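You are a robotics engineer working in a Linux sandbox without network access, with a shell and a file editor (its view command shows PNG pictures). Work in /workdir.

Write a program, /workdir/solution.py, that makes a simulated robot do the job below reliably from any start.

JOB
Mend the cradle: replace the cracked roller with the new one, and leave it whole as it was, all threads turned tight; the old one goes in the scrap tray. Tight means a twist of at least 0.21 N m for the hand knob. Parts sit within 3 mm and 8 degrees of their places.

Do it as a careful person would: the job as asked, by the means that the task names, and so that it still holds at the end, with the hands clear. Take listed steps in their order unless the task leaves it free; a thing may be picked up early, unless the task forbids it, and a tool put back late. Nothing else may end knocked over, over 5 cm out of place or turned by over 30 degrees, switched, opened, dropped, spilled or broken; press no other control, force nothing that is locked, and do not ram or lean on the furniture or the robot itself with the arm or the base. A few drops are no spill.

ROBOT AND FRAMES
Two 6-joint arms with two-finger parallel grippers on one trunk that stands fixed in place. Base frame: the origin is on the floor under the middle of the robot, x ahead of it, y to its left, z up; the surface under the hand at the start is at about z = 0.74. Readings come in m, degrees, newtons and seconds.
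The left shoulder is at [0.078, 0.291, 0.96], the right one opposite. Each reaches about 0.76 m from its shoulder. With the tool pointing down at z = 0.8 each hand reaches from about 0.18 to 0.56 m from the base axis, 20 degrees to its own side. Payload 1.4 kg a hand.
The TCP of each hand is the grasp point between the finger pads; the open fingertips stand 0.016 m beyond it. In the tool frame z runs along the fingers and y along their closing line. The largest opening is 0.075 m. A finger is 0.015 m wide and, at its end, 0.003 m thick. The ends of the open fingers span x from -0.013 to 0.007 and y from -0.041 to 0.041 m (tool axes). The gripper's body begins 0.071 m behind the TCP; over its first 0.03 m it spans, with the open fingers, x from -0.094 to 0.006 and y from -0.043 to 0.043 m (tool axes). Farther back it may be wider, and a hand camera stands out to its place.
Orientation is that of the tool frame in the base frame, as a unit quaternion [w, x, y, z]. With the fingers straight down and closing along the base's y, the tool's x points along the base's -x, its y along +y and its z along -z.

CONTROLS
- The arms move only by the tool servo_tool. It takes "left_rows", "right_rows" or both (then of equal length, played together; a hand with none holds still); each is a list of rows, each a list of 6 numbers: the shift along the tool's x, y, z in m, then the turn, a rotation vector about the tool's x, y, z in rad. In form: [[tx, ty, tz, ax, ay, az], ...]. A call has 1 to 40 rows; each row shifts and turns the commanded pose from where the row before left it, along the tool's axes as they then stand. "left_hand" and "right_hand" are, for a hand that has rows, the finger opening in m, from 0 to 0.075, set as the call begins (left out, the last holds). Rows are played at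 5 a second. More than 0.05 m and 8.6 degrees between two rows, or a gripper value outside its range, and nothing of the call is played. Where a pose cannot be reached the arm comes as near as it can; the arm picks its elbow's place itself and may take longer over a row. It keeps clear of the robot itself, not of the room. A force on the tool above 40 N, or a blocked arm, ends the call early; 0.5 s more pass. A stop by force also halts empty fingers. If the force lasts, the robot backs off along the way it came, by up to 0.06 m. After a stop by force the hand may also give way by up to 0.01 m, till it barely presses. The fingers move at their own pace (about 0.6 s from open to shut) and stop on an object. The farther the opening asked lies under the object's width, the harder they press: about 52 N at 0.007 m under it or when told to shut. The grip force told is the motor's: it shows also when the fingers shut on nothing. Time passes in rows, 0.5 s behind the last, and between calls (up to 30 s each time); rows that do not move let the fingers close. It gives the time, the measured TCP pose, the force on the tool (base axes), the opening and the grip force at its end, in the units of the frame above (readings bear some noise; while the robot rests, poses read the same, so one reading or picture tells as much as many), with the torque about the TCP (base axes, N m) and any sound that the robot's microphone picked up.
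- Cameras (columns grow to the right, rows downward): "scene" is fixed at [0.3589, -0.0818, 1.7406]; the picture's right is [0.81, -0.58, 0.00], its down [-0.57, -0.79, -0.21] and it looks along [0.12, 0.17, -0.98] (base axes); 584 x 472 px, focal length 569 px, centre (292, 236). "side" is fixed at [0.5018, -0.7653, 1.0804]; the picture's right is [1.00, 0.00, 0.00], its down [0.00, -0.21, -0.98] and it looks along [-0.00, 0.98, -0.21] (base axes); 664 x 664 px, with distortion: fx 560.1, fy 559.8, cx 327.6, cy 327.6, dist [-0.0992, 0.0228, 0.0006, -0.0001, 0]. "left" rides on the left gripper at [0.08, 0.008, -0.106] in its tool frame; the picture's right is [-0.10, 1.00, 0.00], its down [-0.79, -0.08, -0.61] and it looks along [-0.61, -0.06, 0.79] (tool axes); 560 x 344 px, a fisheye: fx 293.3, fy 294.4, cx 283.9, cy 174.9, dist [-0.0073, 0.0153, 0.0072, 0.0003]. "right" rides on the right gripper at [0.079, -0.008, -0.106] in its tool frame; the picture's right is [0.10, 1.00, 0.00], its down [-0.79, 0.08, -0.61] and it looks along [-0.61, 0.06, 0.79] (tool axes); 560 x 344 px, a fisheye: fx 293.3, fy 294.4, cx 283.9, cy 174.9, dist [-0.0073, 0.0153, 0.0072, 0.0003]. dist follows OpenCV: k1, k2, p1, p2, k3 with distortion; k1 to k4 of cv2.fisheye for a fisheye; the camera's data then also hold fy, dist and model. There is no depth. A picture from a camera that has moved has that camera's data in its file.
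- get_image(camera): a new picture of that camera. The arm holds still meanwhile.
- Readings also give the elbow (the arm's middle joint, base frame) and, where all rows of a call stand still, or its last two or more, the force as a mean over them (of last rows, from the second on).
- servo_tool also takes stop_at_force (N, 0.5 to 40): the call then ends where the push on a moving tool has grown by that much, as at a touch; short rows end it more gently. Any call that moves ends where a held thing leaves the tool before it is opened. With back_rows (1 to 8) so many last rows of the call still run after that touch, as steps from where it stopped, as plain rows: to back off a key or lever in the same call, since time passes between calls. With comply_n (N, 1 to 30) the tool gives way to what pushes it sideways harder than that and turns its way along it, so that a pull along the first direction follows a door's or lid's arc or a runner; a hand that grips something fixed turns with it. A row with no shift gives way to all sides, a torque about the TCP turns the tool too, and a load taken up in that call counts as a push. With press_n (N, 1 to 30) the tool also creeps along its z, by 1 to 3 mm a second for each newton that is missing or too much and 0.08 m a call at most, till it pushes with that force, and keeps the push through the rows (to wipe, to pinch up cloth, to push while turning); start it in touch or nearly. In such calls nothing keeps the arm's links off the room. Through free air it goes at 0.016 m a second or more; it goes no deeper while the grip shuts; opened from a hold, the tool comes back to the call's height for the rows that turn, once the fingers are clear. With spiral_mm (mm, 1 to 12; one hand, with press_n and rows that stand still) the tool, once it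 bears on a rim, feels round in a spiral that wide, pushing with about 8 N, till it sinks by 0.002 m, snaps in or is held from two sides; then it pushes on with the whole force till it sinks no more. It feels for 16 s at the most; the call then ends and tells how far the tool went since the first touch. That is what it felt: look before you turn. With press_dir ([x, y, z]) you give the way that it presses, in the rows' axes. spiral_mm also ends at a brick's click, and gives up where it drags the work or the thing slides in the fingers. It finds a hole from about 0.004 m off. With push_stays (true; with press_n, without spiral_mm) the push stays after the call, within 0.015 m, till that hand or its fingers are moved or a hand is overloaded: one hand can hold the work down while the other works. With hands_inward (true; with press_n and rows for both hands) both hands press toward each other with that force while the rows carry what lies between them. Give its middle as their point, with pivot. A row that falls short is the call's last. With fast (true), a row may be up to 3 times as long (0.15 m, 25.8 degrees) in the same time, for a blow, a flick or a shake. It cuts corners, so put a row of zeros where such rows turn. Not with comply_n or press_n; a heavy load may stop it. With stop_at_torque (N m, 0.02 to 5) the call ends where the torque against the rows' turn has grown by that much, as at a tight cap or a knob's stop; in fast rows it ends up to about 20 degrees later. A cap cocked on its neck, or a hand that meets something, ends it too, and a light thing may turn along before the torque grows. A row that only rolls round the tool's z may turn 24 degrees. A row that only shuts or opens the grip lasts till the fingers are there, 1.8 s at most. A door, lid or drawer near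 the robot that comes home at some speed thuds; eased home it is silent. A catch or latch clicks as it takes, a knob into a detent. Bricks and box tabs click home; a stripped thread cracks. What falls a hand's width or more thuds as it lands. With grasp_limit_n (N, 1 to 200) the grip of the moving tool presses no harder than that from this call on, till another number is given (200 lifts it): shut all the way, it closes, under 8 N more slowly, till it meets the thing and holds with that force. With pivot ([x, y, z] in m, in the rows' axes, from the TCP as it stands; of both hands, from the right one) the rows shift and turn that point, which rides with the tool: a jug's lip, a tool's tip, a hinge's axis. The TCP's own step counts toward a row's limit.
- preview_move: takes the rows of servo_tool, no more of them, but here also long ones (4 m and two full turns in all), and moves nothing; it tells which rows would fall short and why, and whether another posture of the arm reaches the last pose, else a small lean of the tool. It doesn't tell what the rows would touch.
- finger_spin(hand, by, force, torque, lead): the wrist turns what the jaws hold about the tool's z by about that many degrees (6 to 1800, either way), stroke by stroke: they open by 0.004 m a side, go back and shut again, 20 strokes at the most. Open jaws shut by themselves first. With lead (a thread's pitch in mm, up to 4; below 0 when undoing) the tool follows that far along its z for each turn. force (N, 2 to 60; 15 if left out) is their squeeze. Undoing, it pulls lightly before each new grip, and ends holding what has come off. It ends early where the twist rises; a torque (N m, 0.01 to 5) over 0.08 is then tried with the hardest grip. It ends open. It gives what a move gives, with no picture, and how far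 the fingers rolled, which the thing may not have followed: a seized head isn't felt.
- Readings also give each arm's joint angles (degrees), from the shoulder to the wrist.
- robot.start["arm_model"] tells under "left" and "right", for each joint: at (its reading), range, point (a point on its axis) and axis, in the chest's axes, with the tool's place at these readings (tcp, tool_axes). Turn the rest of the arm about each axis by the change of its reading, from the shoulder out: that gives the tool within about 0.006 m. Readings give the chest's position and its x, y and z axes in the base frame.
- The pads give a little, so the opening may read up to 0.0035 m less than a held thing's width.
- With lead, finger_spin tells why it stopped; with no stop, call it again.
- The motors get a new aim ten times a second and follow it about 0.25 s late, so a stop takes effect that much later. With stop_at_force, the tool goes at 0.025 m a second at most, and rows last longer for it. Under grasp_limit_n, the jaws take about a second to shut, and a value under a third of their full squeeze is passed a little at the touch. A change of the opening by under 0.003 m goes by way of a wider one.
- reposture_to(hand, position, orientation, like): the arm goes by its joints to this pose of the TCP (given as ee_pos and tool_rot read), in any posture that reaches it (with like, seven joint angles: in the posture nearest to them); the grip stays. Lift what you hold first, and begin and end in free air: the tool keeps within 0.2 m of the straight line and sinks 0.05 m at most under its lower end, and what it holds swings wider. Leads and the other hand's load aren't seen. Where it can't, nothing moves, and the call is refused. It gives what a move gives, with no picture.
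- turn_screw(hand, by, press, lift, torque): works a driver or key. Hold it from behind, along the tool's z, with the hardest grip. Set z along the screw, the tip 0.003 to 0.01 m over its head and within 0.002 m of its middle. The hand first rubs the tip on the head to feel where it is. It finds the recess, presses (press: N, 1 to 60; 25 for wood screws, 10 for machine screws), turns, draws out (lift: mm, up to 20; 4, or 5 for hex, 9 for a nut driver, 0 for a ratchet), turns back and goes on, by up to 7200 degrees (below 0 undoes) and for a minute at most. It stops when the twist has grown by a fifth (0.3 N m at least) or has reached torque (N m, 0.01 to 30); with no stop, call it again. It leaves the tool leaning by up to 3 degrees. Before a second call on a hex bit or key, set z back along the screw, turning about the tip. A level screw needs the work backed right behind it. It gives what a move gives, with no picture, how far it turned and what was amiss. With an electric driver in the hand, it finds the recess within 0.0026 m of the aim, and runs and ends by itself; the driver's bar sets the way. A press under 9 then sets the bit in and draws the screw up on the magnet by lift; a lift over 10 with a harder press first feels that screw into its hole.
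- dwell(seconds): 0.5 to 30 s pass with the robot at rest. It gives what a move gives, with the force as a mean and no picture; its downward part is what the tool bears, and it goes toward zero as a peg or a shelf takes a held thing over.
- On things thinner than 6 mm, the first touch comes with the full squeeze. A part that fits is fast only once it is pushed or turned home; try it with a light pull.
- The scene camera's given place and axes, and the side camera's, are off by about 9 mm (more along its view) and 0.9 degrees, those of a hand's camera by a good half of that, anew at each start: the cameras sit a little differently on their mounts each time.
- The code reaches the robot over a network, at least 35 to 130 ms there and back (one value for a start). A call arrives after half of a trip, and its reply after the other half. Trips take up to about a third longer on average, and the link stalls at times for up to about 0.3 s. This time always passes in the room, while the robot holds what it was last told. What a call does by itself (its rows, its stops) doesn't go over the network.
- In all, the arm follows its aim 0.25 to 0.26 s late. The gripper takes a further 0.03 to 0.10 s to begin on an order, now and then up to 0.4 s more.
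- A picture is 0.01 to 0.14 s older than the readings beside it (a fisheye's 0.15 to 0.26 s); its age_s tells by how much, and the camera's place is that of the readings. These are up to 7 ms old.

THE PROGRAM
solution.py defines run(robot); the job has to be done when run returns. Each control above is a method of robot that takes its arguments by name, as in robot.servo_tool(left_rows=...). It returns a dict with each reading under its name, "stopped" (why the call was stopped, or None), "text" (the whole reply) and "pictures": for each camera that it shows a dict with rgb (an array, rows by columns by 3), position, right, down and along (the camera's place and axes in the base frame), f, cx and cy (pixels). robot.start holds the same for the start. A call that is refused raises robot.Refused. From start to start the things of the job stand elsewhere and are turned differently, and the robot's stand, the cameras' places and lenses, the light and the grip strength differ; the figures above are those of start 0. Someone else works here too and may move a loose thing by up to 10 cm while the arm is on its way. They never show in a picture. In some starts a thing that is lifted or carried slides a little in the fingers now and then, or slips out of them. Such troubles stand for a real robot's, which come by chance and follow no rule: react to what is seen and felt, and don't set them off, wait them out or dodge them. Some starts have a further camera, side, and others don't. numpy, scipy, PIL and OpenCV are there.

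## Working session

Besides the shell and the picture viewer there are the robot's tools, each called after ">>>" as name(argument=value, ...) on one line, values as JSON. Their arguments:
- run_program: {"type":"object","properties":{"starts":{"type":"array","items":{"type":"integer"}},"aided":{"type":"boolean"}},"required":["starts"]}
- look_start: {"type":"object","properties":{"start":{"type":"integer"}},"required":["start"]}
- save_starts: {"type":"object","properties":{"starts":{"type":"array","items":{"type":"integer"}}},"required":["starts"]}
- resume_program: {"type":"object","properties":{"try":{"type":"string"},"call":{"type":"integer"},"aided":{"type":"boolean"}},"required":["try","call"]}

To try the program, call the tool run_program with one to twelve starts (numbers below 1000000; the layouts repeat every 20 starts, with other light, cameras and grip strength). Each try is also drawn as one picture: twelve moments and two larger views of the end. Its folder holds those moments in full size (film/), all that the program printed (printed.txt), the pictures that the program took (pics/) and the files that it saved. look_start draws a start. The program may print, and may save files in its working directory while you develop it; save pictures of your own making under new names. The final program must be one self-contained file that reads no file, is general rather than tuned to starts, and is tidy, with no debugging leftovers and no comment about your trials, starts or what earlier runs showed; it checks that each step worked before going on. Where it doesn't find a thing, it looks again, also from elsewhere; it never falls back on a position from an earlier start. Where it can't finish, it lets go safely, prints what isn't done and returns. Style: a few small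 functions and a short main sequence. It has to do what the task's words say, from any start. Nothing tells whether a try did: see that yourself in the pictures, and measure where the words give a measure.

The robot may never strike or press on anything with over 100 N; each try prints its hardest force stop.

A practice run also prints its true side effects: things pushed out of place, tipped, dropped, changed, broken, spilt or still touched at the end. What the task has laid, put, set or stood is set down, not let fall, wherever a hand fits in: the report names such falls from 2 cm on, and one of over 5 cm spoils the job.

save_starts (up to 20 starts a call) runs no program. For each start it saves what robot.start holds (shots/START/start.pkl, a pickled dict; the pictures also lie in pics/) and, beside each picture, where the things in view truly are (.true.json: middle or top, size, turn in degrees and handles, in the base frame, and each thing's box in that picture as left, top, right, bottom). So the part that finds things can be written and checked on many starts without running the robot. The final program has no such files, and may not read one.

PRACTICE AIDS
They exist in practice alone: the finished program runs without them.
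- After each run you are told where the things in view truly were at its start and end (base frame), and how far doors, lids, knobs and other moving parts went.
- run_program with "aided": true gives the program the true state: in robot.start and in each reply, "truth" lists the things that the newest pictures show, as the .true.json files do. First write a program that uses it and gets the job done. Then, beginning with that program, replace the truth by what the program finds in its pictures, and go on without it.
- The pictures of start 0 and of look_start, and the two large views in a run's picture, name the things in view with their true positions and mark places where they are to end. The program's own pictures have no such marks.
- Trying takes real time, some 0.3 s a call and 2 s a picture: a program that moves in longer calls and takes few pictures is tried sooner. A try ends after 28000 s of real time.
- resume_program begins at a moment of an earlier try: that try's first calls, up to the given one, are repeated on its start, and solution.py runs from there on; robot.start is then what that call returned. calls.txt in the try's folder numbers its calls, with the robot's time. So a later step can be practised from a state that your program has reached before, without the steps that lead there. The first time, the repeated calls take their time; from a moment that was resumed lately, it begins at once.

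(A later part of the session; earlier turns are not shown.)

View /workdir/v/scenes0.png

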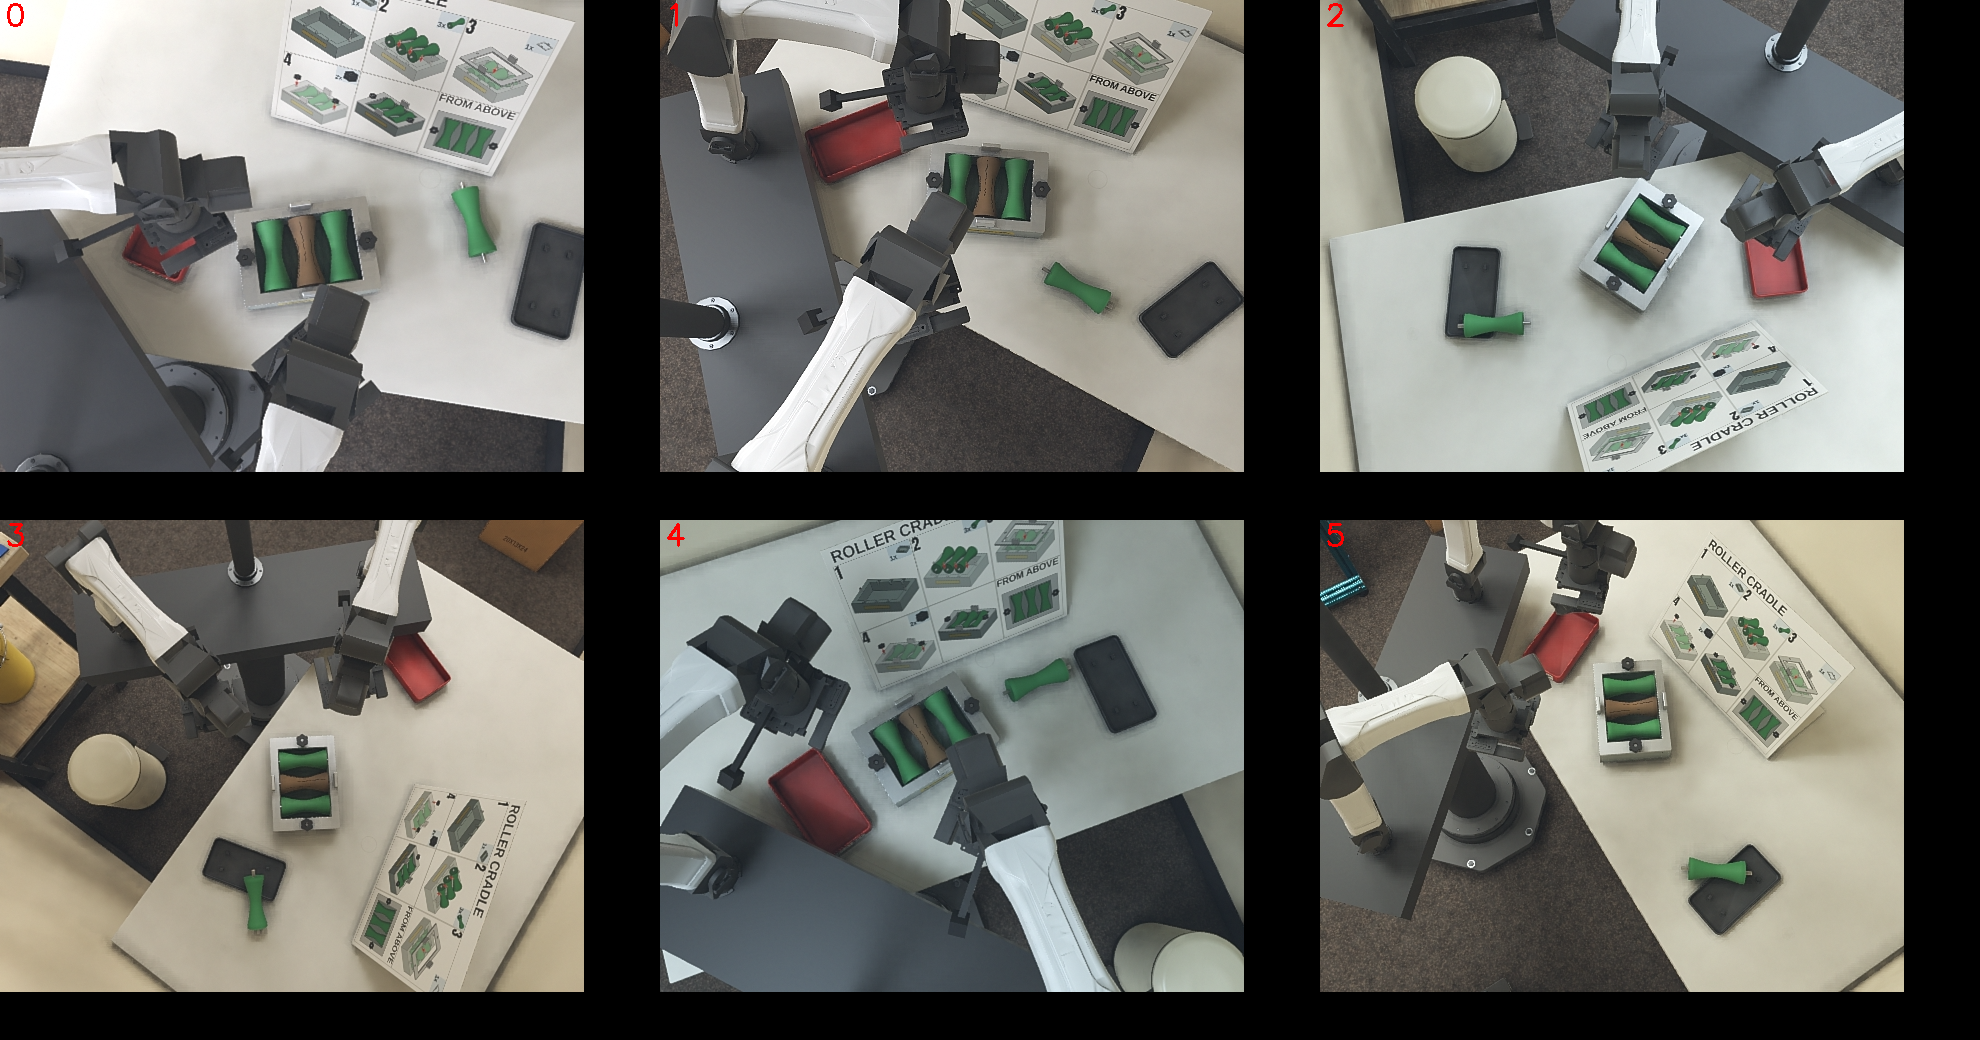

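View /workdir/v/scenes1.png

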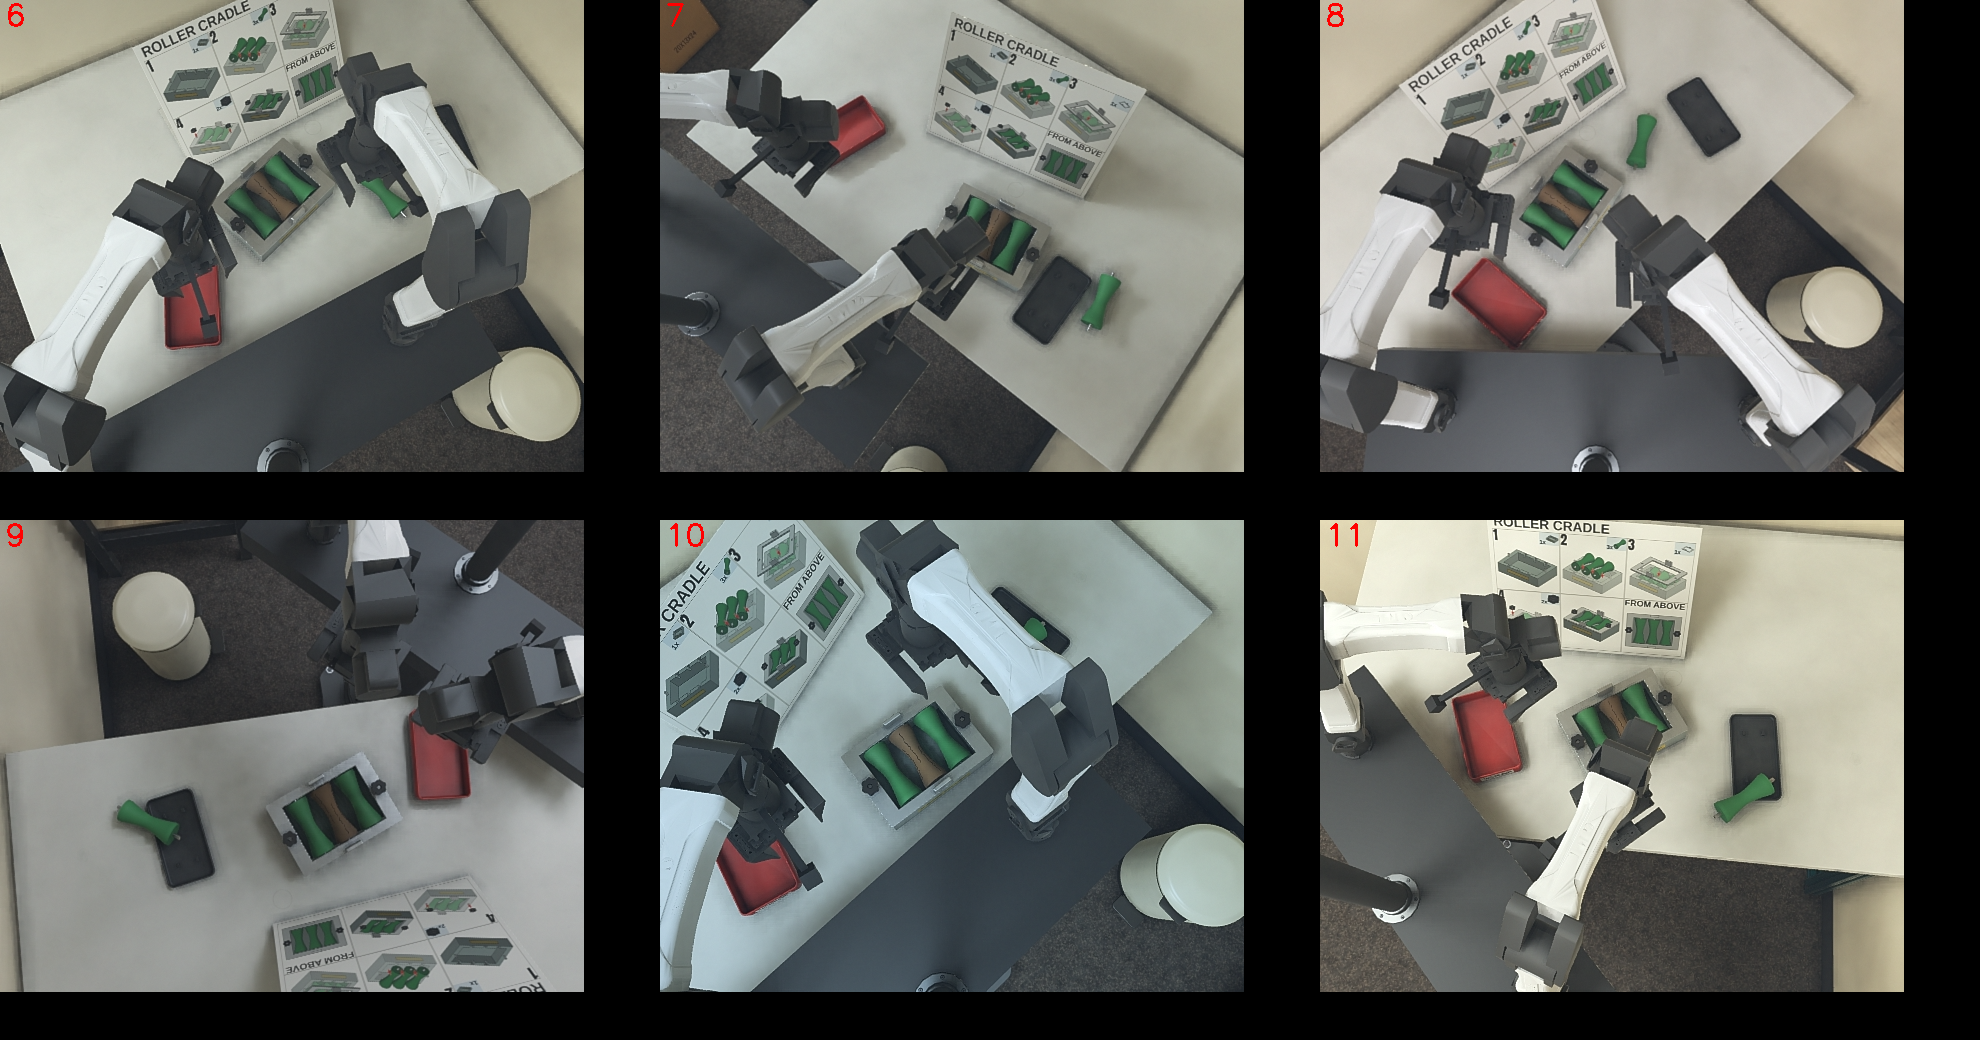

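View /workdir/v/scenes2.png

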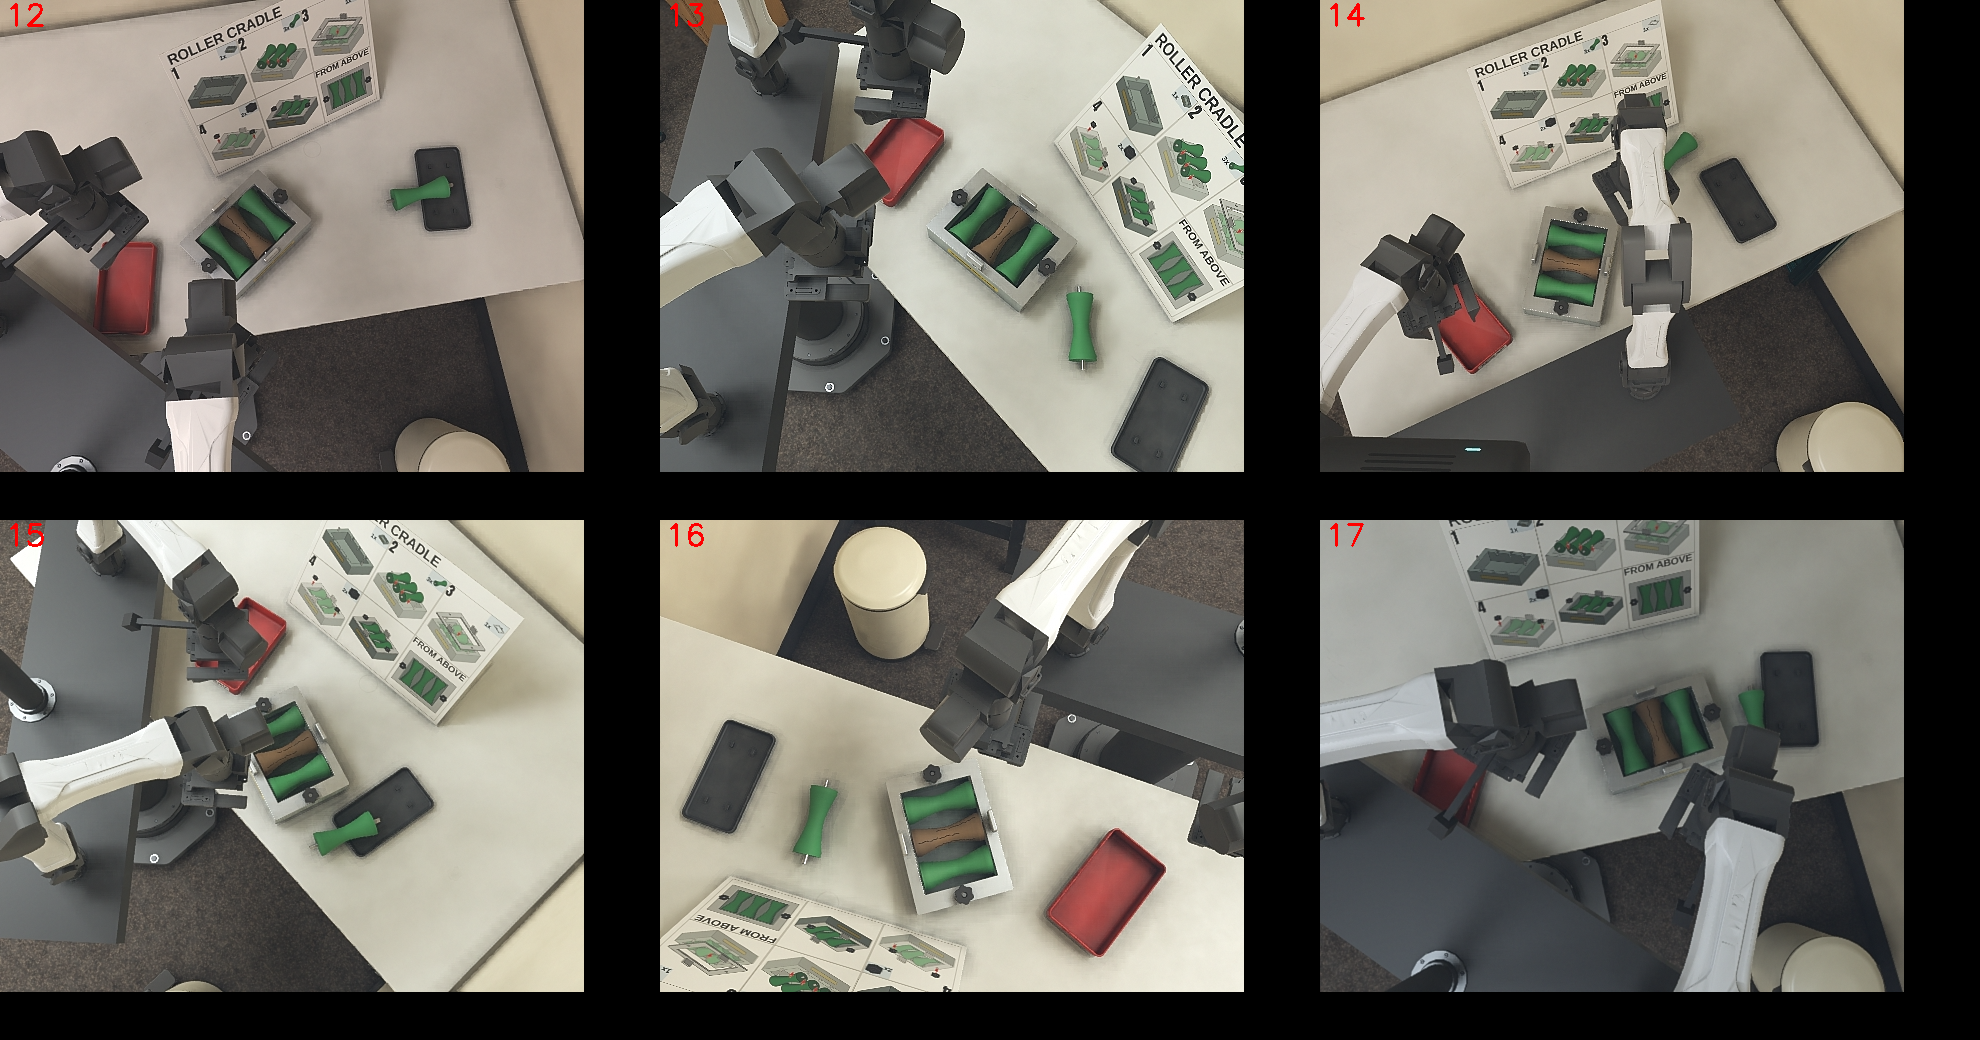

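View /workdir/v/card.png

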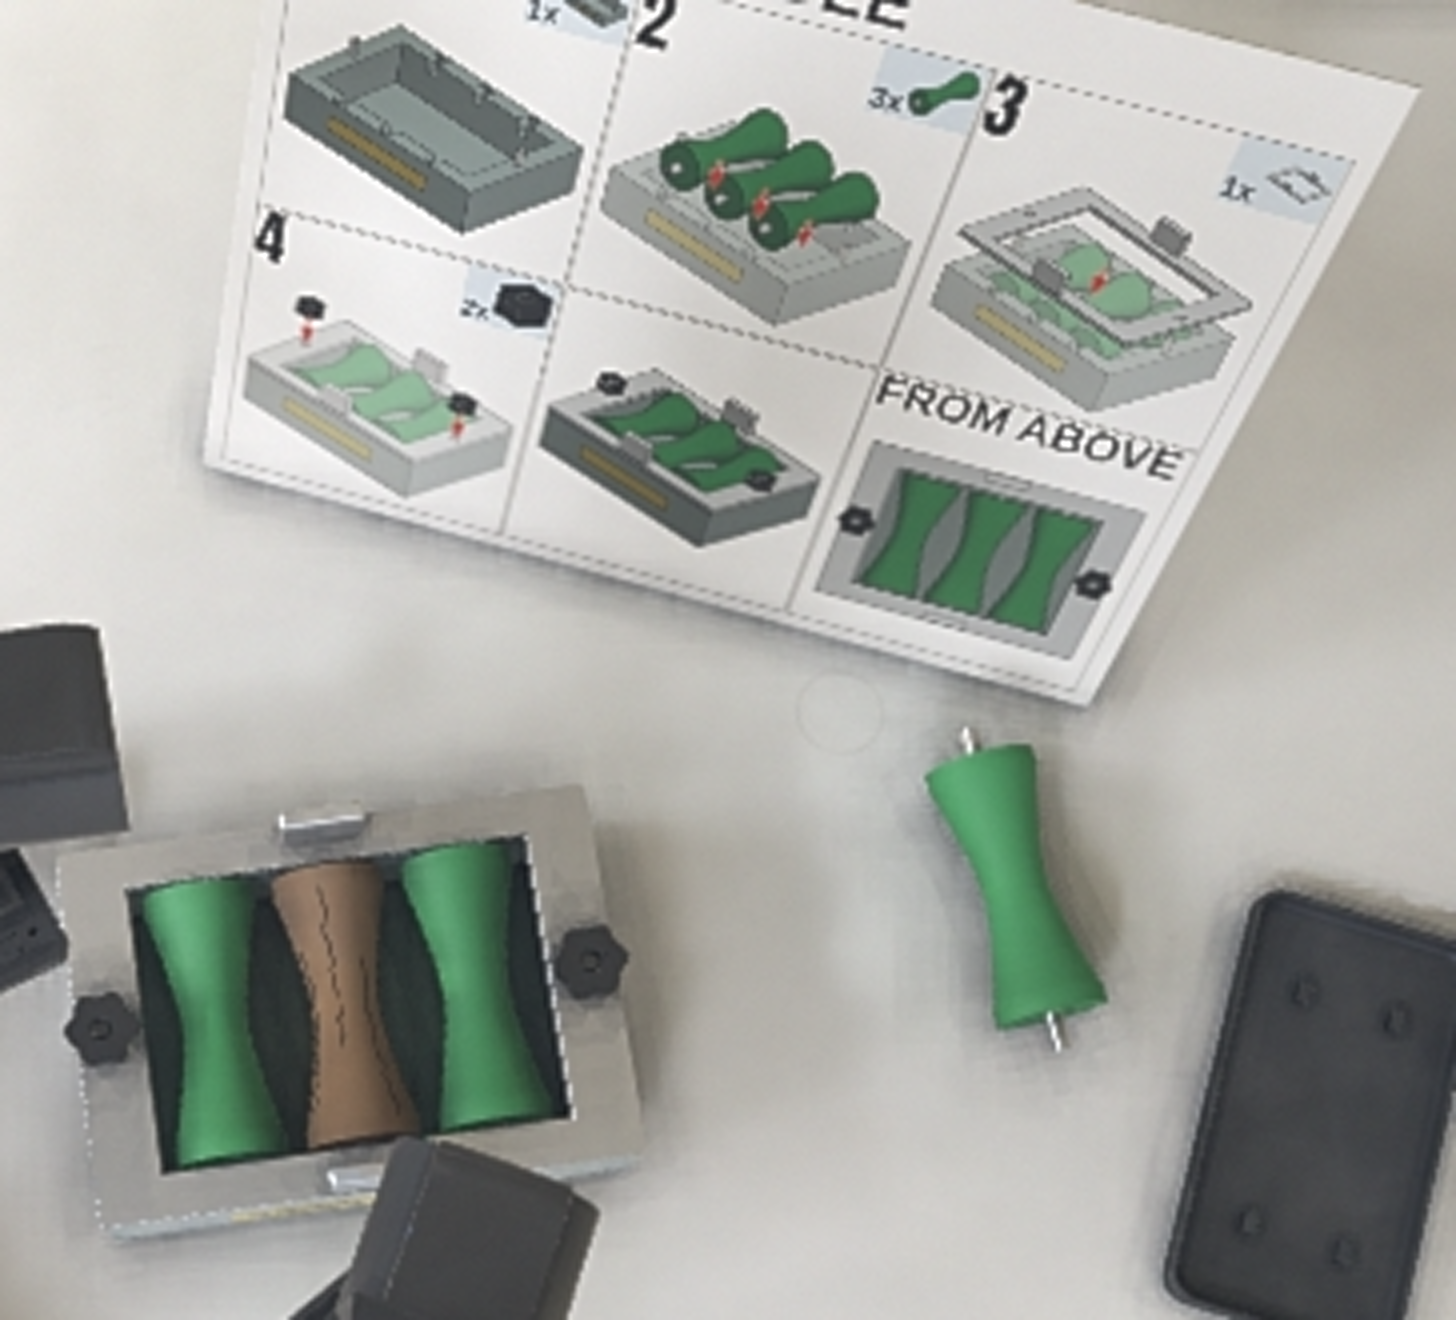

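View /workdir/v/card2.png

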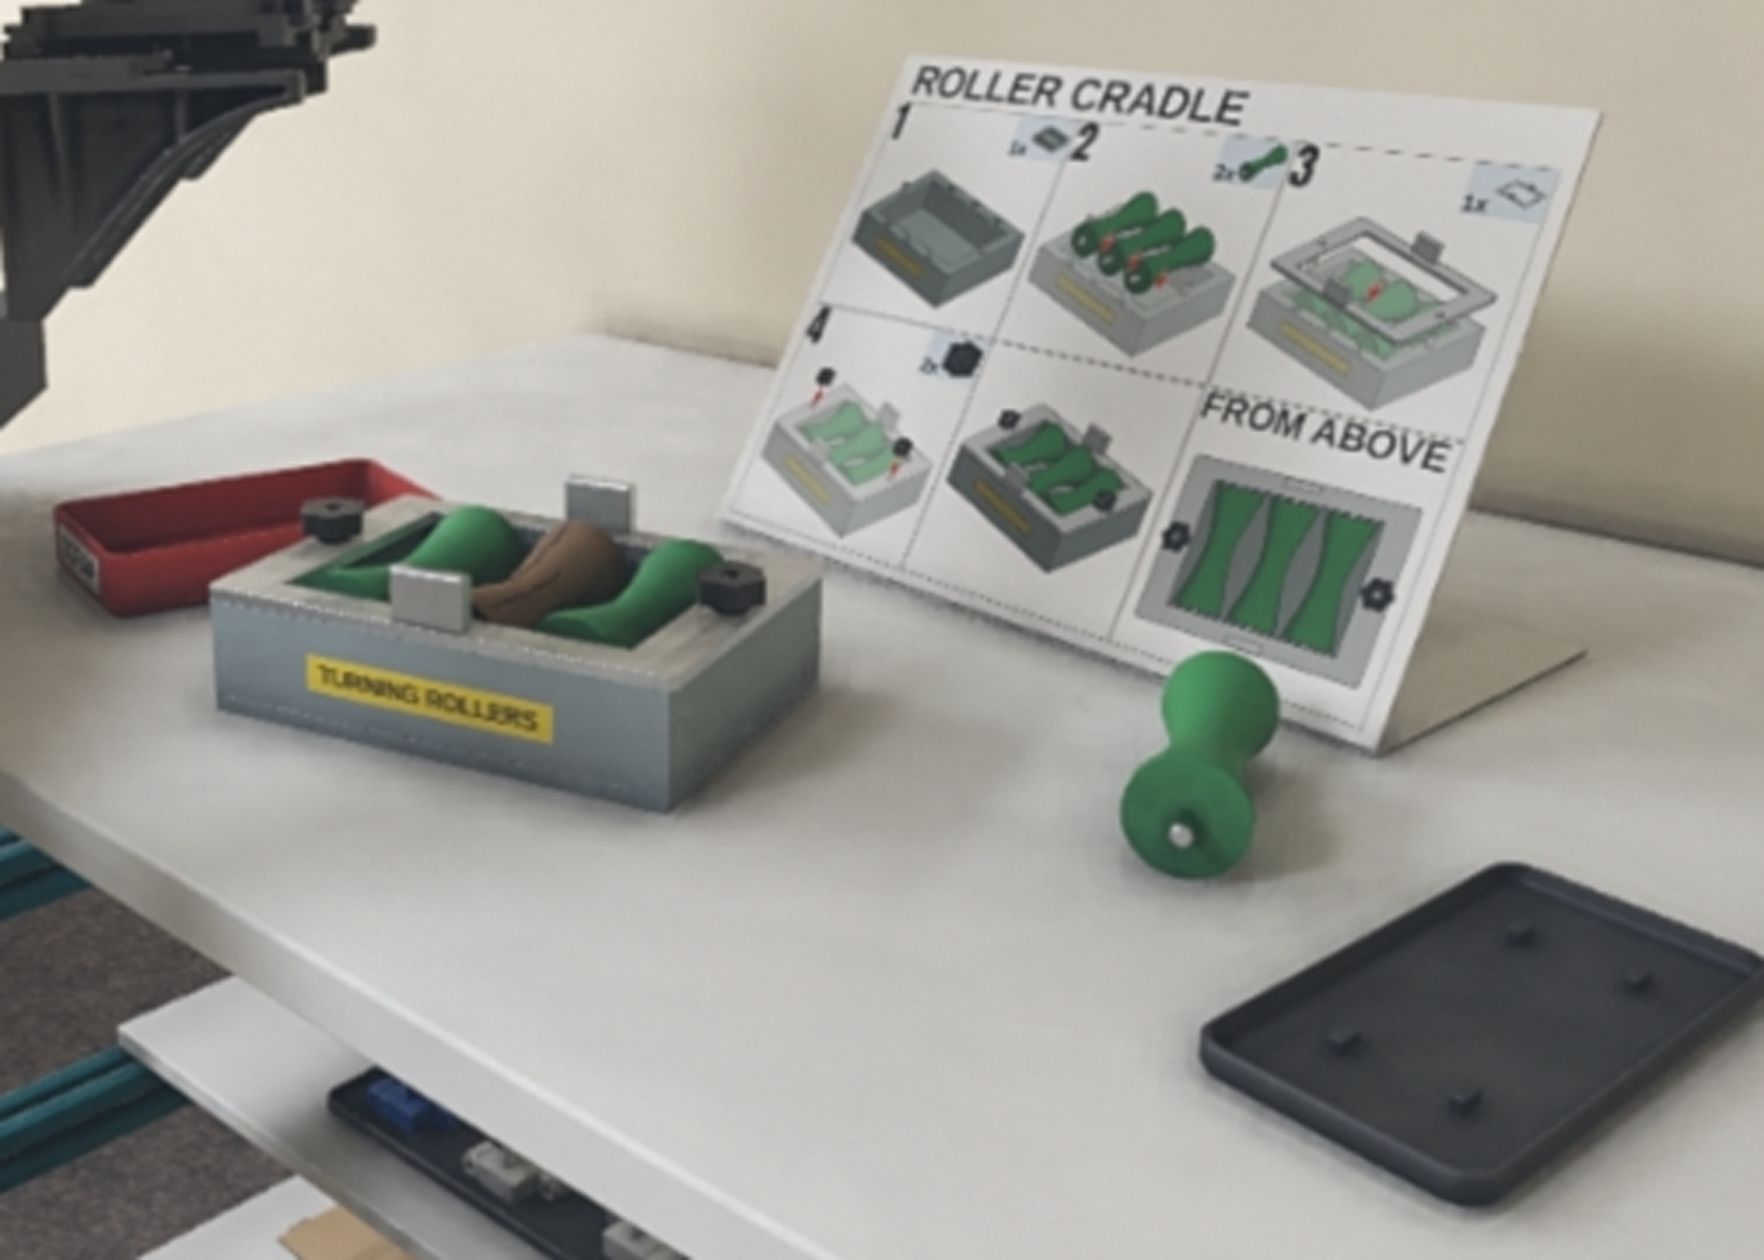

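```bash
cd /workdir; mkdir -p dev; cat > dev/kin.py <<'EOF'
import numpy as np, pickle
from scipy.spatial.transform import Rotation as Rot
J=[0,1,3,4,5,6]
def rv(v): return Rot.from_rotvec(v).as_matrix()
class Kin:
    def __init__(s,start,side):
        m=start['arm_model'][side]
        s.at=np.radians(np.array(m['at'])[J]); s.rng=np.radians(np.array(m['range'])[J])
        c=np.array(start['chest position']); 
        s.pt=np.array(m['point'])[J]+c; s.ax=np.array(m['axis'])[J]; s.ax/=np.linalg.norm(s.ax,axis=1)[:,None]
        s.p=np.array(m['tcp'])+c; s.R=Rot.from_matrix(np.array(m['tool_axes']).T).as_matrix()
    def fk(s,q,jac=False):
        R=np.eye(3); t=np.zeros(3); A=[];P=[]
        for i in range(6):
            A.append(R@s.ax[i]); P.append(R@s.pt[i]+t)
            r=rv(s.ax[i]*(q[i]-s.at[i])); t=t+R@(s.pt[i]-r@s.pt[i]); R=R@r
        p=R@s.p+t; Rt=R@s.R
        if jac:
            A=np.array(A);P=np.array(P)
            return p,Rt,np.vstack([np.cross(A,p-P).T,A.T]),P
        return p,Rt
    def ik(s,p,R,q=None,margin=0.03):
        q=s.at.copy() if q is None else q.copy()
        for _ in range(60):
            p0,R0,Jm,_=s.fk(q,True)
            e=np.r_[p-p0,0.3*Rot.from_matrix(R@R0.T).as_rotvec()]
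            if np.linalg.norm(e)<1e-4: break
            Jm[3:]*=0.3
            d=np.linalg.solve(Jm.T@Jm+1e-4*np.eye(6),Jm.T@e)
            d*=min(1,0.4/np.abs(d).max())
            q=np.clip(q+d,s.rng[:,0]+margin,s.rng[:,1]-margin)
        return q,np.linalg.norm(e)
DOWN=np.diag([-1.,1,-1])
EOF
cat > dev/reach.py <<'EOF'
from kin import *
import json
s=pickle.load(open('../shots/0/start.pkl','rb'))
k=Kin(s,'right')
print(k.fk(k.at))
for q in ([0,0,90,0,90,0],[0,60,30,0,90,0],[0,80,14,0,90,0]):
    p,R,Jm,P=k.fk(np.radians(q),True); print(q,p.round(3),R.round(2).tolist()); print(P.round(4))
# max reach versus tilt and yaw
for z in (0.765,0.806,0.87):
  for tilt in (0,10,20,30,40,50,60):
    out=[]
    for yaw in (0,45,90,115):
        best=None;q=None
        for r in np.arange(0.3,0.8,0.005):
            R=rv([0,-np.radians(tilt),0])@rv([0,0,np.radians(yaw)])@DOWN
            q,e=k.ik(np.array([0.06+r,-0.3,z]),R,q)
            if e<5e-4: best=(round(float(r),3),int(np.degrees(q[2])))
        out.append(best)
    print(z,tilt,out)
EOF
cd dev; python3 reach.py; python3 -c "
import json,numpy as np
for i in range(20):
    t=json.load(open(f'../shots/{i}/pics/000_scene.true.json'))['things']
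    c=[x for x in t if x['name']=='roller cradle'][0]
    d=lambda p:'L%.2f R%.2f'%(np.hypot(p[0]-.06,p[1]-.3),np.hypot(p[0]-.06,p[1]+.3))
    print(i,'cr',d(c['centre']),c['yaw'],'| knobs',[d(x['centre']) for x in t if x['name']=='hand knob'],'| new',[d(x['centre']) for x in t if x['name']=='roller' and x['centre'][2]<.775],'| scrap',[d(x['centre']) for x in t if x['name']=='scrap tray'])
"
```

```text
(array([ 0.317 , -0.108 ,  0.9712]), array([[-9.99815027e-01, -1.36069968e-02,  1.35927169e-02],
       [-1.35927169e-02,  9.99906962e-01,  1.14239683e-03],
       [-1.36069968e-02,  9.57423565e-04, -9.99906962e-01]]))
[0, 0, 90, 0, 90, 0] [ 0.565 -0.3    1.24 ] [[-0.0, 0.0, 1.0], [-0.0, 1.0, -0.0], [-1.0, -0.0, -0.0]]
[[ 0.0601 -0.3001  0.9189]
 [ 0.0801 -0.3     0.9598]
 [ 0.0801 -0.3     1.2238]
 [ 0.325  -0.3001  1.2838]
 [ 0.399  -0.3001  1.3233]
 [ 0.4344 -0.3002  1.2838]]
[0, 60, 30, 0, 90, 0] [ 0.794 -0.3    1.108] [[-0.0, 0.0, 1.0], [-0.0, 1.0, -0.0], [-1.0, -0.0, -0.0]]
[[ 0.0601 -0.3001  0.9189]
 [ 0.0801 -0.3     0.9598]
 [ 0.3087 -0.3     1.0918]
 [ 0.5537 -0.3001  1.1518]
 [ 0.6277 -0.3001  1.1914]
 [ 0.663  -0.3002  1.1519]]
[0, 80, 14, 0, 90, 0] [ 0.825 -0.3    0.988] [[-0.07, -0.0, 1.0], [-0.0, 1.0, -0.0], [-1.0, -0.0, -0.07]]
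[[ 0.0601 -0.3001  0.9189]
 [ 0.0801 -0.3     0.9598]
 [ 0.3401 -0.3     1.0057]
 [ 0.5887 -0.3001  1.0484]
 [ 0.6652 -0.3001  1.0827]
 [ 0.6977 -0.3002  1.0409]]
0.765 0 [(0.49, 18), (0.5, 24), (0.53, 25), (0.55, 22)]
0.765 10 [(0.53, 25), (0.545, 13), (0.575, 13), (0.59, 27)]
0.765 20 [(0.575, 17), (0.585, 23), (0.615, 20), (0.63, 27)]
0.765 30 [(0.615, 24), (0.625, 25), (0.655, 13), (0.67, 21)]
0.765 40 [(0.655, 23), (0.665, 21), (0.685, 27), (0.7, 26)]
0.765 50 [(0.69, 24), (0.695, 28), (0.715, 24), (0.725, 26)]
0.765 60 [(0.72, 21), (0.725, 20), (0.735, 24), (0.74, 28)]
0.806 0 [(0.485, 16), (0.495, 24), (0.525, 24), (0.545, 21)]
0.806 10 [(0.525, 23), (0.535, 27), (0.57, 13), (0.585, 27)]
0.806 20 [(0.57, 13), (0.58, 23), (0.61, 22), (0.63, 18)]
0.806 30 [(0.61, 25), (0.62, 27), (0.65, 23), (0.665, 28)]
0.806 40 [(0.65, 27), (0.66, 27), (0.685, 26), (0.7, 26)]
0.806 50 [(0.69, 21), (0.695, 28), (0.715, 27), (0.73, 20)]
0.806 60 [(0.72, 25), (0.725, 26), (0.74, 23), (0.75, 15)]
0.87 0 [(0.465, 29), (0.475, 32), (0.505, 32), (0.525, 30)]
0.87 10 [(0.51, 21), (0.52, 26), (0.555, 13), (0.575, 13)]
0.87 20 [(0.555, 13), (0.565, 24), (0.595, 26), (0.615, 25)]
0.87 30 [(0.595, 27), (0.61, 21), (0.64, 20), (0.66, 13)]
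0.87 40 [(0.64, 24), (0.65, 26), (0.68, 18), (0.695, 23)]
0.87 50 [(0.68, 25), (0.69, 23), (0.715, 13), (0.725, 27)]
0.87 60 [(0.715, 26), (0.725, 13), (0.74, 23), (0.75, 24)]
0 cr L0.48 R0.55 -28.0 | knobs ['L0.38 R0.52', 'L0.58 R0.59'] | new ['L0.78 R0.72'] | scrap ['L0.27 R0.61']
1 cr L0.46 R0.59 -22.0 | knobs ['L0.36 R0.56', 'L0.56 R0.64'] | new ['L0.67 R0.56'] | scrap ['L0.20 R0.63']
2 cr L0.51 R0.46 -1.0 | knobs ['L0.44 R0.38', 'L0.59 R0.55'] | new ['L0.85 R0.69'] | scrap ['L0.26 R0.55']
3 cr L0.50 R0.56 -7.0 | knobs ['L0.41 R0.50', 'L0.60 R0.64'] | new ['L0.81 R0.72'] | scrap ['L0.20 R0.72']
4 cr L0.41 R0.55 -33.0 | knobs ['L0.31 R0.54', 'L0.51 R0.57'] | new ['L0.66 R0.63'] | scrap ['L0.18 R0.56']
5 cr L0.46 R0.61 -72.0 | knobs ['L0.40 R0.66', 'L0.53 R0.57'] | new ['L0.84 R0.70'] | scrap ['L0.22 R0.62']
6 cr L0.64 R0.38 -72.0 | knobs ['L0.54 R0.38', 'L0.74 R0.40'] | new ['L0.79 R0.31'] | scrap ['L0.37 R0.41']
7 cr L0.78 R0.41 -81.0 | knobs ['L0.69 R0.39', 'L0.88 R0.45'] | new ['L1.05 R0.56'] | scrap ['L0.46 R0.55']
8 cr L0.47 R0.57 -34.0 | knobs ['L0.37 R0.56', 'L0.57 R0.60'] | new ['L0.70 R0.62'] | scrap ['L0.21 R0.56']
9 cr L0.51 R0.57 -24.0 | knobs ['L0.40 R0.53', 'L0.61 R0.62'] | new ['L0.87 R0.69'] | scrap ['L0.25 R0.51']
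10 cr L0.58 R0.24 -95.0 | knobs ['L0.50 R0.29', 'L0.68 R0.22'] | new ['L0.87 R0.35'] | scrap ['L0.36 R0.50']
11 cr L0.53 R0.55 -11.0 | knobs ['L0.43 R0.48', 'L0.62 R0.62'] | new ['L0.78 R0.54'] | scrap ['L0.24 R0.54']
12 cr L0.51 R0.55 -9.0 | knobs ['L0.41 R0.49', 'L0.60 R0.62'] | new ['L0.89 R0.73'] | scrap ['L0.23 R0.52']
13 cr L0.52 R0.56 -38.0 | knobs ['L0.42 R0.54', 'L0.62 R0.60'] | new ['L0.73 R0.62'] | scrap ['L0.26 R0.56']
14 cr L0.64 R0.29 -35.0 | knobs ['L0.56 R0.22', 'L0.74 R0.37'] | new ['L0.99 R0.52'] | scrap ['L0.43 R0.38']
15 cr L0.52 R0.45 -60.0 | knobs ['L0.42 R0.47', 'L0.62 R0.46'] | new ['L0.71 R0.51'] | scrap ['L0.30 R0.55']
16 cr L0.78 R0.38 -145.0 | knobs ['L0.78 R0.46', 'L0.80 R0.32'] | new ['L1.01 R0.53'] | scrap ['L0.55 R0.42']
17 cr L0.57 R0.49 -39.0 | knobs ['L0.47 R0.46', 'L0.67 R0.53'] | new ['L0.76 R0.56'] | scrap ['L0.17 R0.51']
18 cr L0.50 R0.57 -98.0 | knobs ['L0.48 R0.65', 'L0.55 R0.50'] | new ['L0.72 R0.57'] | scrap ['L0.27 R0.59']
19 cr L0.65 R0.30 -31.0 | knobs ['L0.56 R0.23', 'L0.74 R0.39'] | new ['L1.08 R0.56'] | scrap ['L0.41 R0.42']
```

```bash
cd /workdir; cat > dev/exlib.py <<'EOF'
import numpy as np, pickle, time
from scipy.spatial.transform import Rotation as Rot
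np.set_printoptions(precision=4,suppress=True,linewidth=200)
def rv(v): return Rot.from_rotvec(v).as_matrix()
def rz(d): return rv([0,0,np.radians(d)])
def qm(q): return Rot.from_quat([q[1],q[2],q[3],q[0]]).as_matrix()
DOWN=np.diag([-1.,1,-1])
LOG=[]
def keep(tag,r):
    LOG.append((tag,r)); return r
def dump(): pickle.dump(LOG,open('log.pkl','wb'))
class Arm:
    def __init__(s,robot,side):
        s.robot=robot; s.side=side; s.take(robot.start); s.cp,s.cR=s.p.copy(),s.R.copy()
    def take(s,r):
        s.r=r
        if s.side+'_ee_pos' in r:
            s.p=np.array(r[s.side+'_ee_pos']); s.R=qm(r[s.side+'_tool_rot'])
        return r
    def show(s,tag=''):
        r=s.r;k=s.side
        print(f"{tag:10s} t={r['time_s']:.1f} p={s.p} dp={(s.p-s.cp)*1000} dR={np.degrees(Rot.from_matrix(s.R@s.cR.T).as_rotvec()).round(1)} F={r[k+'_wrist_force']} T={r[k+'_wrist_torque']} w={r[k+'_gripper_width']} ff={r[k+'_finger_force']} stop={r['stopped']}")
    def move(s,p,R=None,step=0.03,ang=7,still=0,hand=None,**kw):
        R=s.cR if R is None else R
        p=np.array(p,float)
        w=Rot.from_matrix(s.cR.T@R).as_rotvec()
        n=int(max(1,np.ceil(np.linalg.norm(p-s.cp)/step),np.ceil(np.degrees(np.linalg.norm(w))/ang)))
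        rows=[list((s.cR@rv(w*i/n)).T@(p-s.cp)/n)+list(w/n) for i in range(n)]+[[0]*6]*still
        if hand is not None: kw[s.side+'_hand']=hand
        for i in range(0,len(rows),40):
            s.take(keep('move',s.robot.servo_tool(**{s.side+'_rows':[[float(x) for x in r] for r in rows[i:i+40]]},**kw)))
        s.cp,s.cR=p,R
        return s.r
    def goto(s,p,R,n=3,**kw):
        p=np.array(p,float)
        s.move(p+(s.cp-s.p),R,**kw); s.show('goto')
        for _ in range(n):
            s.move(s.cp+(p-s.p),R@s.R.T@s.cR,still=1); print('   err',(s.p-p)*1000,np.degrees(Rot.from_matrix(s.R@R.T).as_rotvec()).round(1))
    def pic(s,cam=None,tag='pic'):
        return keep(tag,s.robot.get_image(camera=cam or s.side))
def things(r,name): return [t for t in r['truth'] if t['name']==name]
EOF
cat > dev/ex1.py <<'EOF'
def run(robot):
    keep('start',robot.start)
    print(robot.start.keys())
    T=robot.start['truth']; print(T)
    a=Arm(robot,'right')
    a.move(a.cp,still=2); a.show('zero'); print(a.r['text']); print(a.r.keys(), a.r.get('pictures',{}).keys())
    a.move(a.cp,still=2); a.show('zero')
    for d in ([0.02,0,0],[0.002,0,0],[0.002,0,0],[-0.002,0,0],[-0.002,0,0],[-0.002,0,0],[-0.002,0,0],[0,0,-0.02],[0,0,0.002],[0,0,0.002],[0,0,0.002],[0,0,0.002],[0,0.02,0],[0,-0.002,0],[0,-0.002,0],[0,-0.002,0]):
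        a.move(a.cp+d); a.show(str(d))
    c=np.array(things(robot.start,'roller cradle')[0]['centre']); yaw=things(robot.start,'roller cradle')[0]['yaw']
    k=[np.array(t['centre']) for t in things(robot.start,'hand knob')]
    print(k)
    a.goto(c+[0,0,0.15],DOWN); r=a.pic(); print(r['text']); print(r.keys())
    for w in (0.05,0.03,0.0):
        a.move(a.cp,hand=w,still=3); a.show('w'); a.pic()
    a.move(a.cp,hand=0.075,still=3)
    a.goto(k[0]+[0,0,0.08],DOWN); a.pic()
    a.goto(k[0]+[0,0,0.04],DOWN); a.pic(); a.pic('side'); a.pic('scene')
    dump()
EOF
cat dev/exlib.py dev/ex1.py > solution.py
```

```text
(no output)
```

>>> run_program(starts=[6], aided=true)

```text
start 6: the program ran to its end; ended at 35 s after 42 calls; force stops 0; side effects: none; picture: runs/002_start6/film.png
truly, at the start (base frame, m): roller cradle middle [0.428, -0.221, 0.775], turned -72.0 degrees; roller middle [0.41, -0.168, 0.782], turned -72.0 degrees; roller middle [0.329, -0.448, 0.764], turned 102.0 degrees; roller middle [0.445, -0.274, 0.782], turned -72.0 degrees; keeper frame middle [0.428, -0.221, 0.807], turned -72.0 degrees; hand knob middle [0.396, -0.124, 0.806], turned -72.0 degrees; hand knob middle [0.459, -0.318, 0.806], turned -72.0 degrees; cracked roller middle [0.428, -0.221, 0.782], turned -72.0 degrees; turn scrap top [0.307, 0.029, 0.744], turned -112.0 degrees; scrap tray middle [0.307, 0.029, 0.757], turned -112.0 degrees; spares tray middle [0.376, -0.648, 0.746], turned -103.0 degrees; roller leaflet middle [0.683, -0.301, 0.873], turned -87.0 degrees
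truly, at the end (base frame, m): roller cradle middle [0.428, -0.221, 0.775], turned -72.0 degrees; roller middle [0.41, -0.168, 0.782], turned -72.0 degrees; roller middle [0.329, -0.448, 0.764], turned 102.0 degrees; roller middle [0.445, -0.274, 0.782], turned -72.0 degrees; keeper frame middle [0.428, -0.221, 0.807], turned -72.0 degrees; hand knob middle [0.396, -0.124, 0.806], turned -72.0 degrees; hand knob middle [0.459, -0.318, 0.806], turned -72.0 degrees; cracked roller middle [0.428, -0.221, 0.782], turned -72.0 degrees; turn scrap top [0.307, 0.029, 0.744], turned -112.0 degrees; scrap tray middle [0.307, 0.029, 0.757], turned -112.0 degrees; roller leaflet middle [0.683, -0.301, 0.873], turned -87.0 degrees

[0, 0, 0.002] t=10.2 p=[ 0.3022 -0.3464  0.9518] dp=[-1.6 -1.2 -2. ] dR=[-0.   0.6  0.1] F=[0.7, -1.7, -0.4] T=[0.02, 0.02, 0.04] w=0.0752 ff=0.0 stop=None
[0, 0, 0.002] t=11.0 p=[ 0.302  -0.3463  0.952 ] dp=[-1.8 -1.1 -3.8] dR=[-0.   0.7  0.1] F=[-0.1, -0.9, -0.7] T=[0.0, 0.01, 0.01] w=0.0752 ff=0.1 stop=None
[0, 0, 0.002] t=11.8 p=[ 0.3018 -0.3459  0.9523] dp=[-2.  -0.7 -5.5] dR=[0.1 0.8 0.1] F=[-0.5, -0.3, -0.4] T=[0.0, -0.03, -0.01] w=0.0752 ff=0.0 stop=None
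[0, 0.02, 0] t=12.5 p=[ 0.3044 -0.3277  0.9523] dp=[ 0.6 -2.5 -5.5] dR=[0.1 0.7 0.9] F=[2.1, 0.7, 0.2] T=[-0.05, -0.03, 0.04] w=0.0752 ff=0.0 stop=None
[0, -0.002, 0] t=13.3 p=[ 0.3043 -0.3274  0.9523] dp=[ 0.5 -0.2 -5.5] dR=[0.1 0.8 0.3] F=[1.2, -0.2, -0.4] T=[0.0, 0.0, 0.01] w=0.0752 ff=0.0 stop=None
[0, -0.002, 0] t=14.1 p=[ 0.304  -0.3286  0.9526] dp=[ 0.2  0.6 -5.2] dR=[0.1 0.7 0.1] F=[0.6, -0.8, -0.9] T=[0.0, -0.02, 0.0] w=0.0752 ff=0.1 stop=None
[0, -0.002, 0] t=14.9 p=[ 0.3042 -0.3293  0.9525] dp=[ 0.4  1.9 -5.3] dR=[0.1 0.7 0. ] F=[0.9, 0.9, -0.6] T=[-0.01, -0.03, -0.02] w=0.0752 ff=0.0 stop=None
[array([ 0.396, -0.124,  0.806]), array([ 0.459, -0.318,  0.806])]
goto       t=16.7 p=[ 0.4297 -0.2233  0.9321] dp=[ 2.1 -0.4  1.8] dR=[ 1.  -1.7  0.8] F=[-3.6, -0.8, -0.9] T=[0.0, -0.02, 0.04] w=0.0752 ff=0.1 stop=None
   err [-2.1 -1.3  1. ] [-0.1  0.9 -0.3]
   err [-1.  -1.2  1.2] [-0.2  0.7 -0.5]
   err [-1.3  0.5  0.9] [-0.2  0.7 -0.2]
taken
dict_keys(['stopped', 'text', 'taken', 'truth', 'pictures'])
w          t=21.3 p=[ 0.4267 -0.2204  0.9258] dp=[-2.3 -2.3  4.8] dR=[ 0.5  0.5 -0.2] F=[-1.8, -0.1, 0.3] T=[0.03, 0.01, 0.02] w=0.0501 ff=0.1 stop=None
w          t=23.0 p=[ 0.4268 -0.2203  0.9258] dp=[-2.2 -2.2  4.8] dR=[ 0.5  0.5 -0.2] F=[-1.9, -1.5, -0.6] T=[0.04, 0.03, 0.01] w=0.0299 ff=0.0 stop=None
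w          t=24.6 p=[ 0.4268 -0.2202  0.9258] dp=[-2.2 -2.1  4.8] dR=[ 0.5  0.5 -0.2] F=[-0.7, -0.7, 0.2] T=[0.02, 0.03, 0.0] w=0.0 ff=40.6 stop=None
goto       t=27.9 p=[ 0.3988 -0.1233  0.894 ] dp=[ 0.6 -1.3 12.7] dR=[ 0.6 -0.6  1.3] F=[0.7, 0.3, 1.4] T=[-0.05, 0.05, 0.07] w=0.0751 ff=0.0 stop=None
   err [ 0.9  2.1 -1.8] [ 0.3 -0.1 -0.8]
   err [ 0.5  1.9 -2.3] [ 0.2 -0.1 -0.8]
   err [ 0.8  1.  -2.2] [ 0.2 -0.1 -0.5]
goto       t=32.0 p=[ 0.3912 -0.1267  0.8509] dp=[-2.   1.  11.3] dR=[ 0.1  0.2 -0.6] F=[1.7, 1.6, 0.8] T=[-0.04, 0.03, -0.05] w=0.0751 ff=0.0 stop=None
   err [-2.4 -1.1 -4.5] [ 0.   0.2 -0.2]
   err [ 0.5  0.  -2.3] [ 0.3 -0.3  0.2]
   err [ 0.4  0.1 -2.2] [ 0.3 -0.2  0.2]
```

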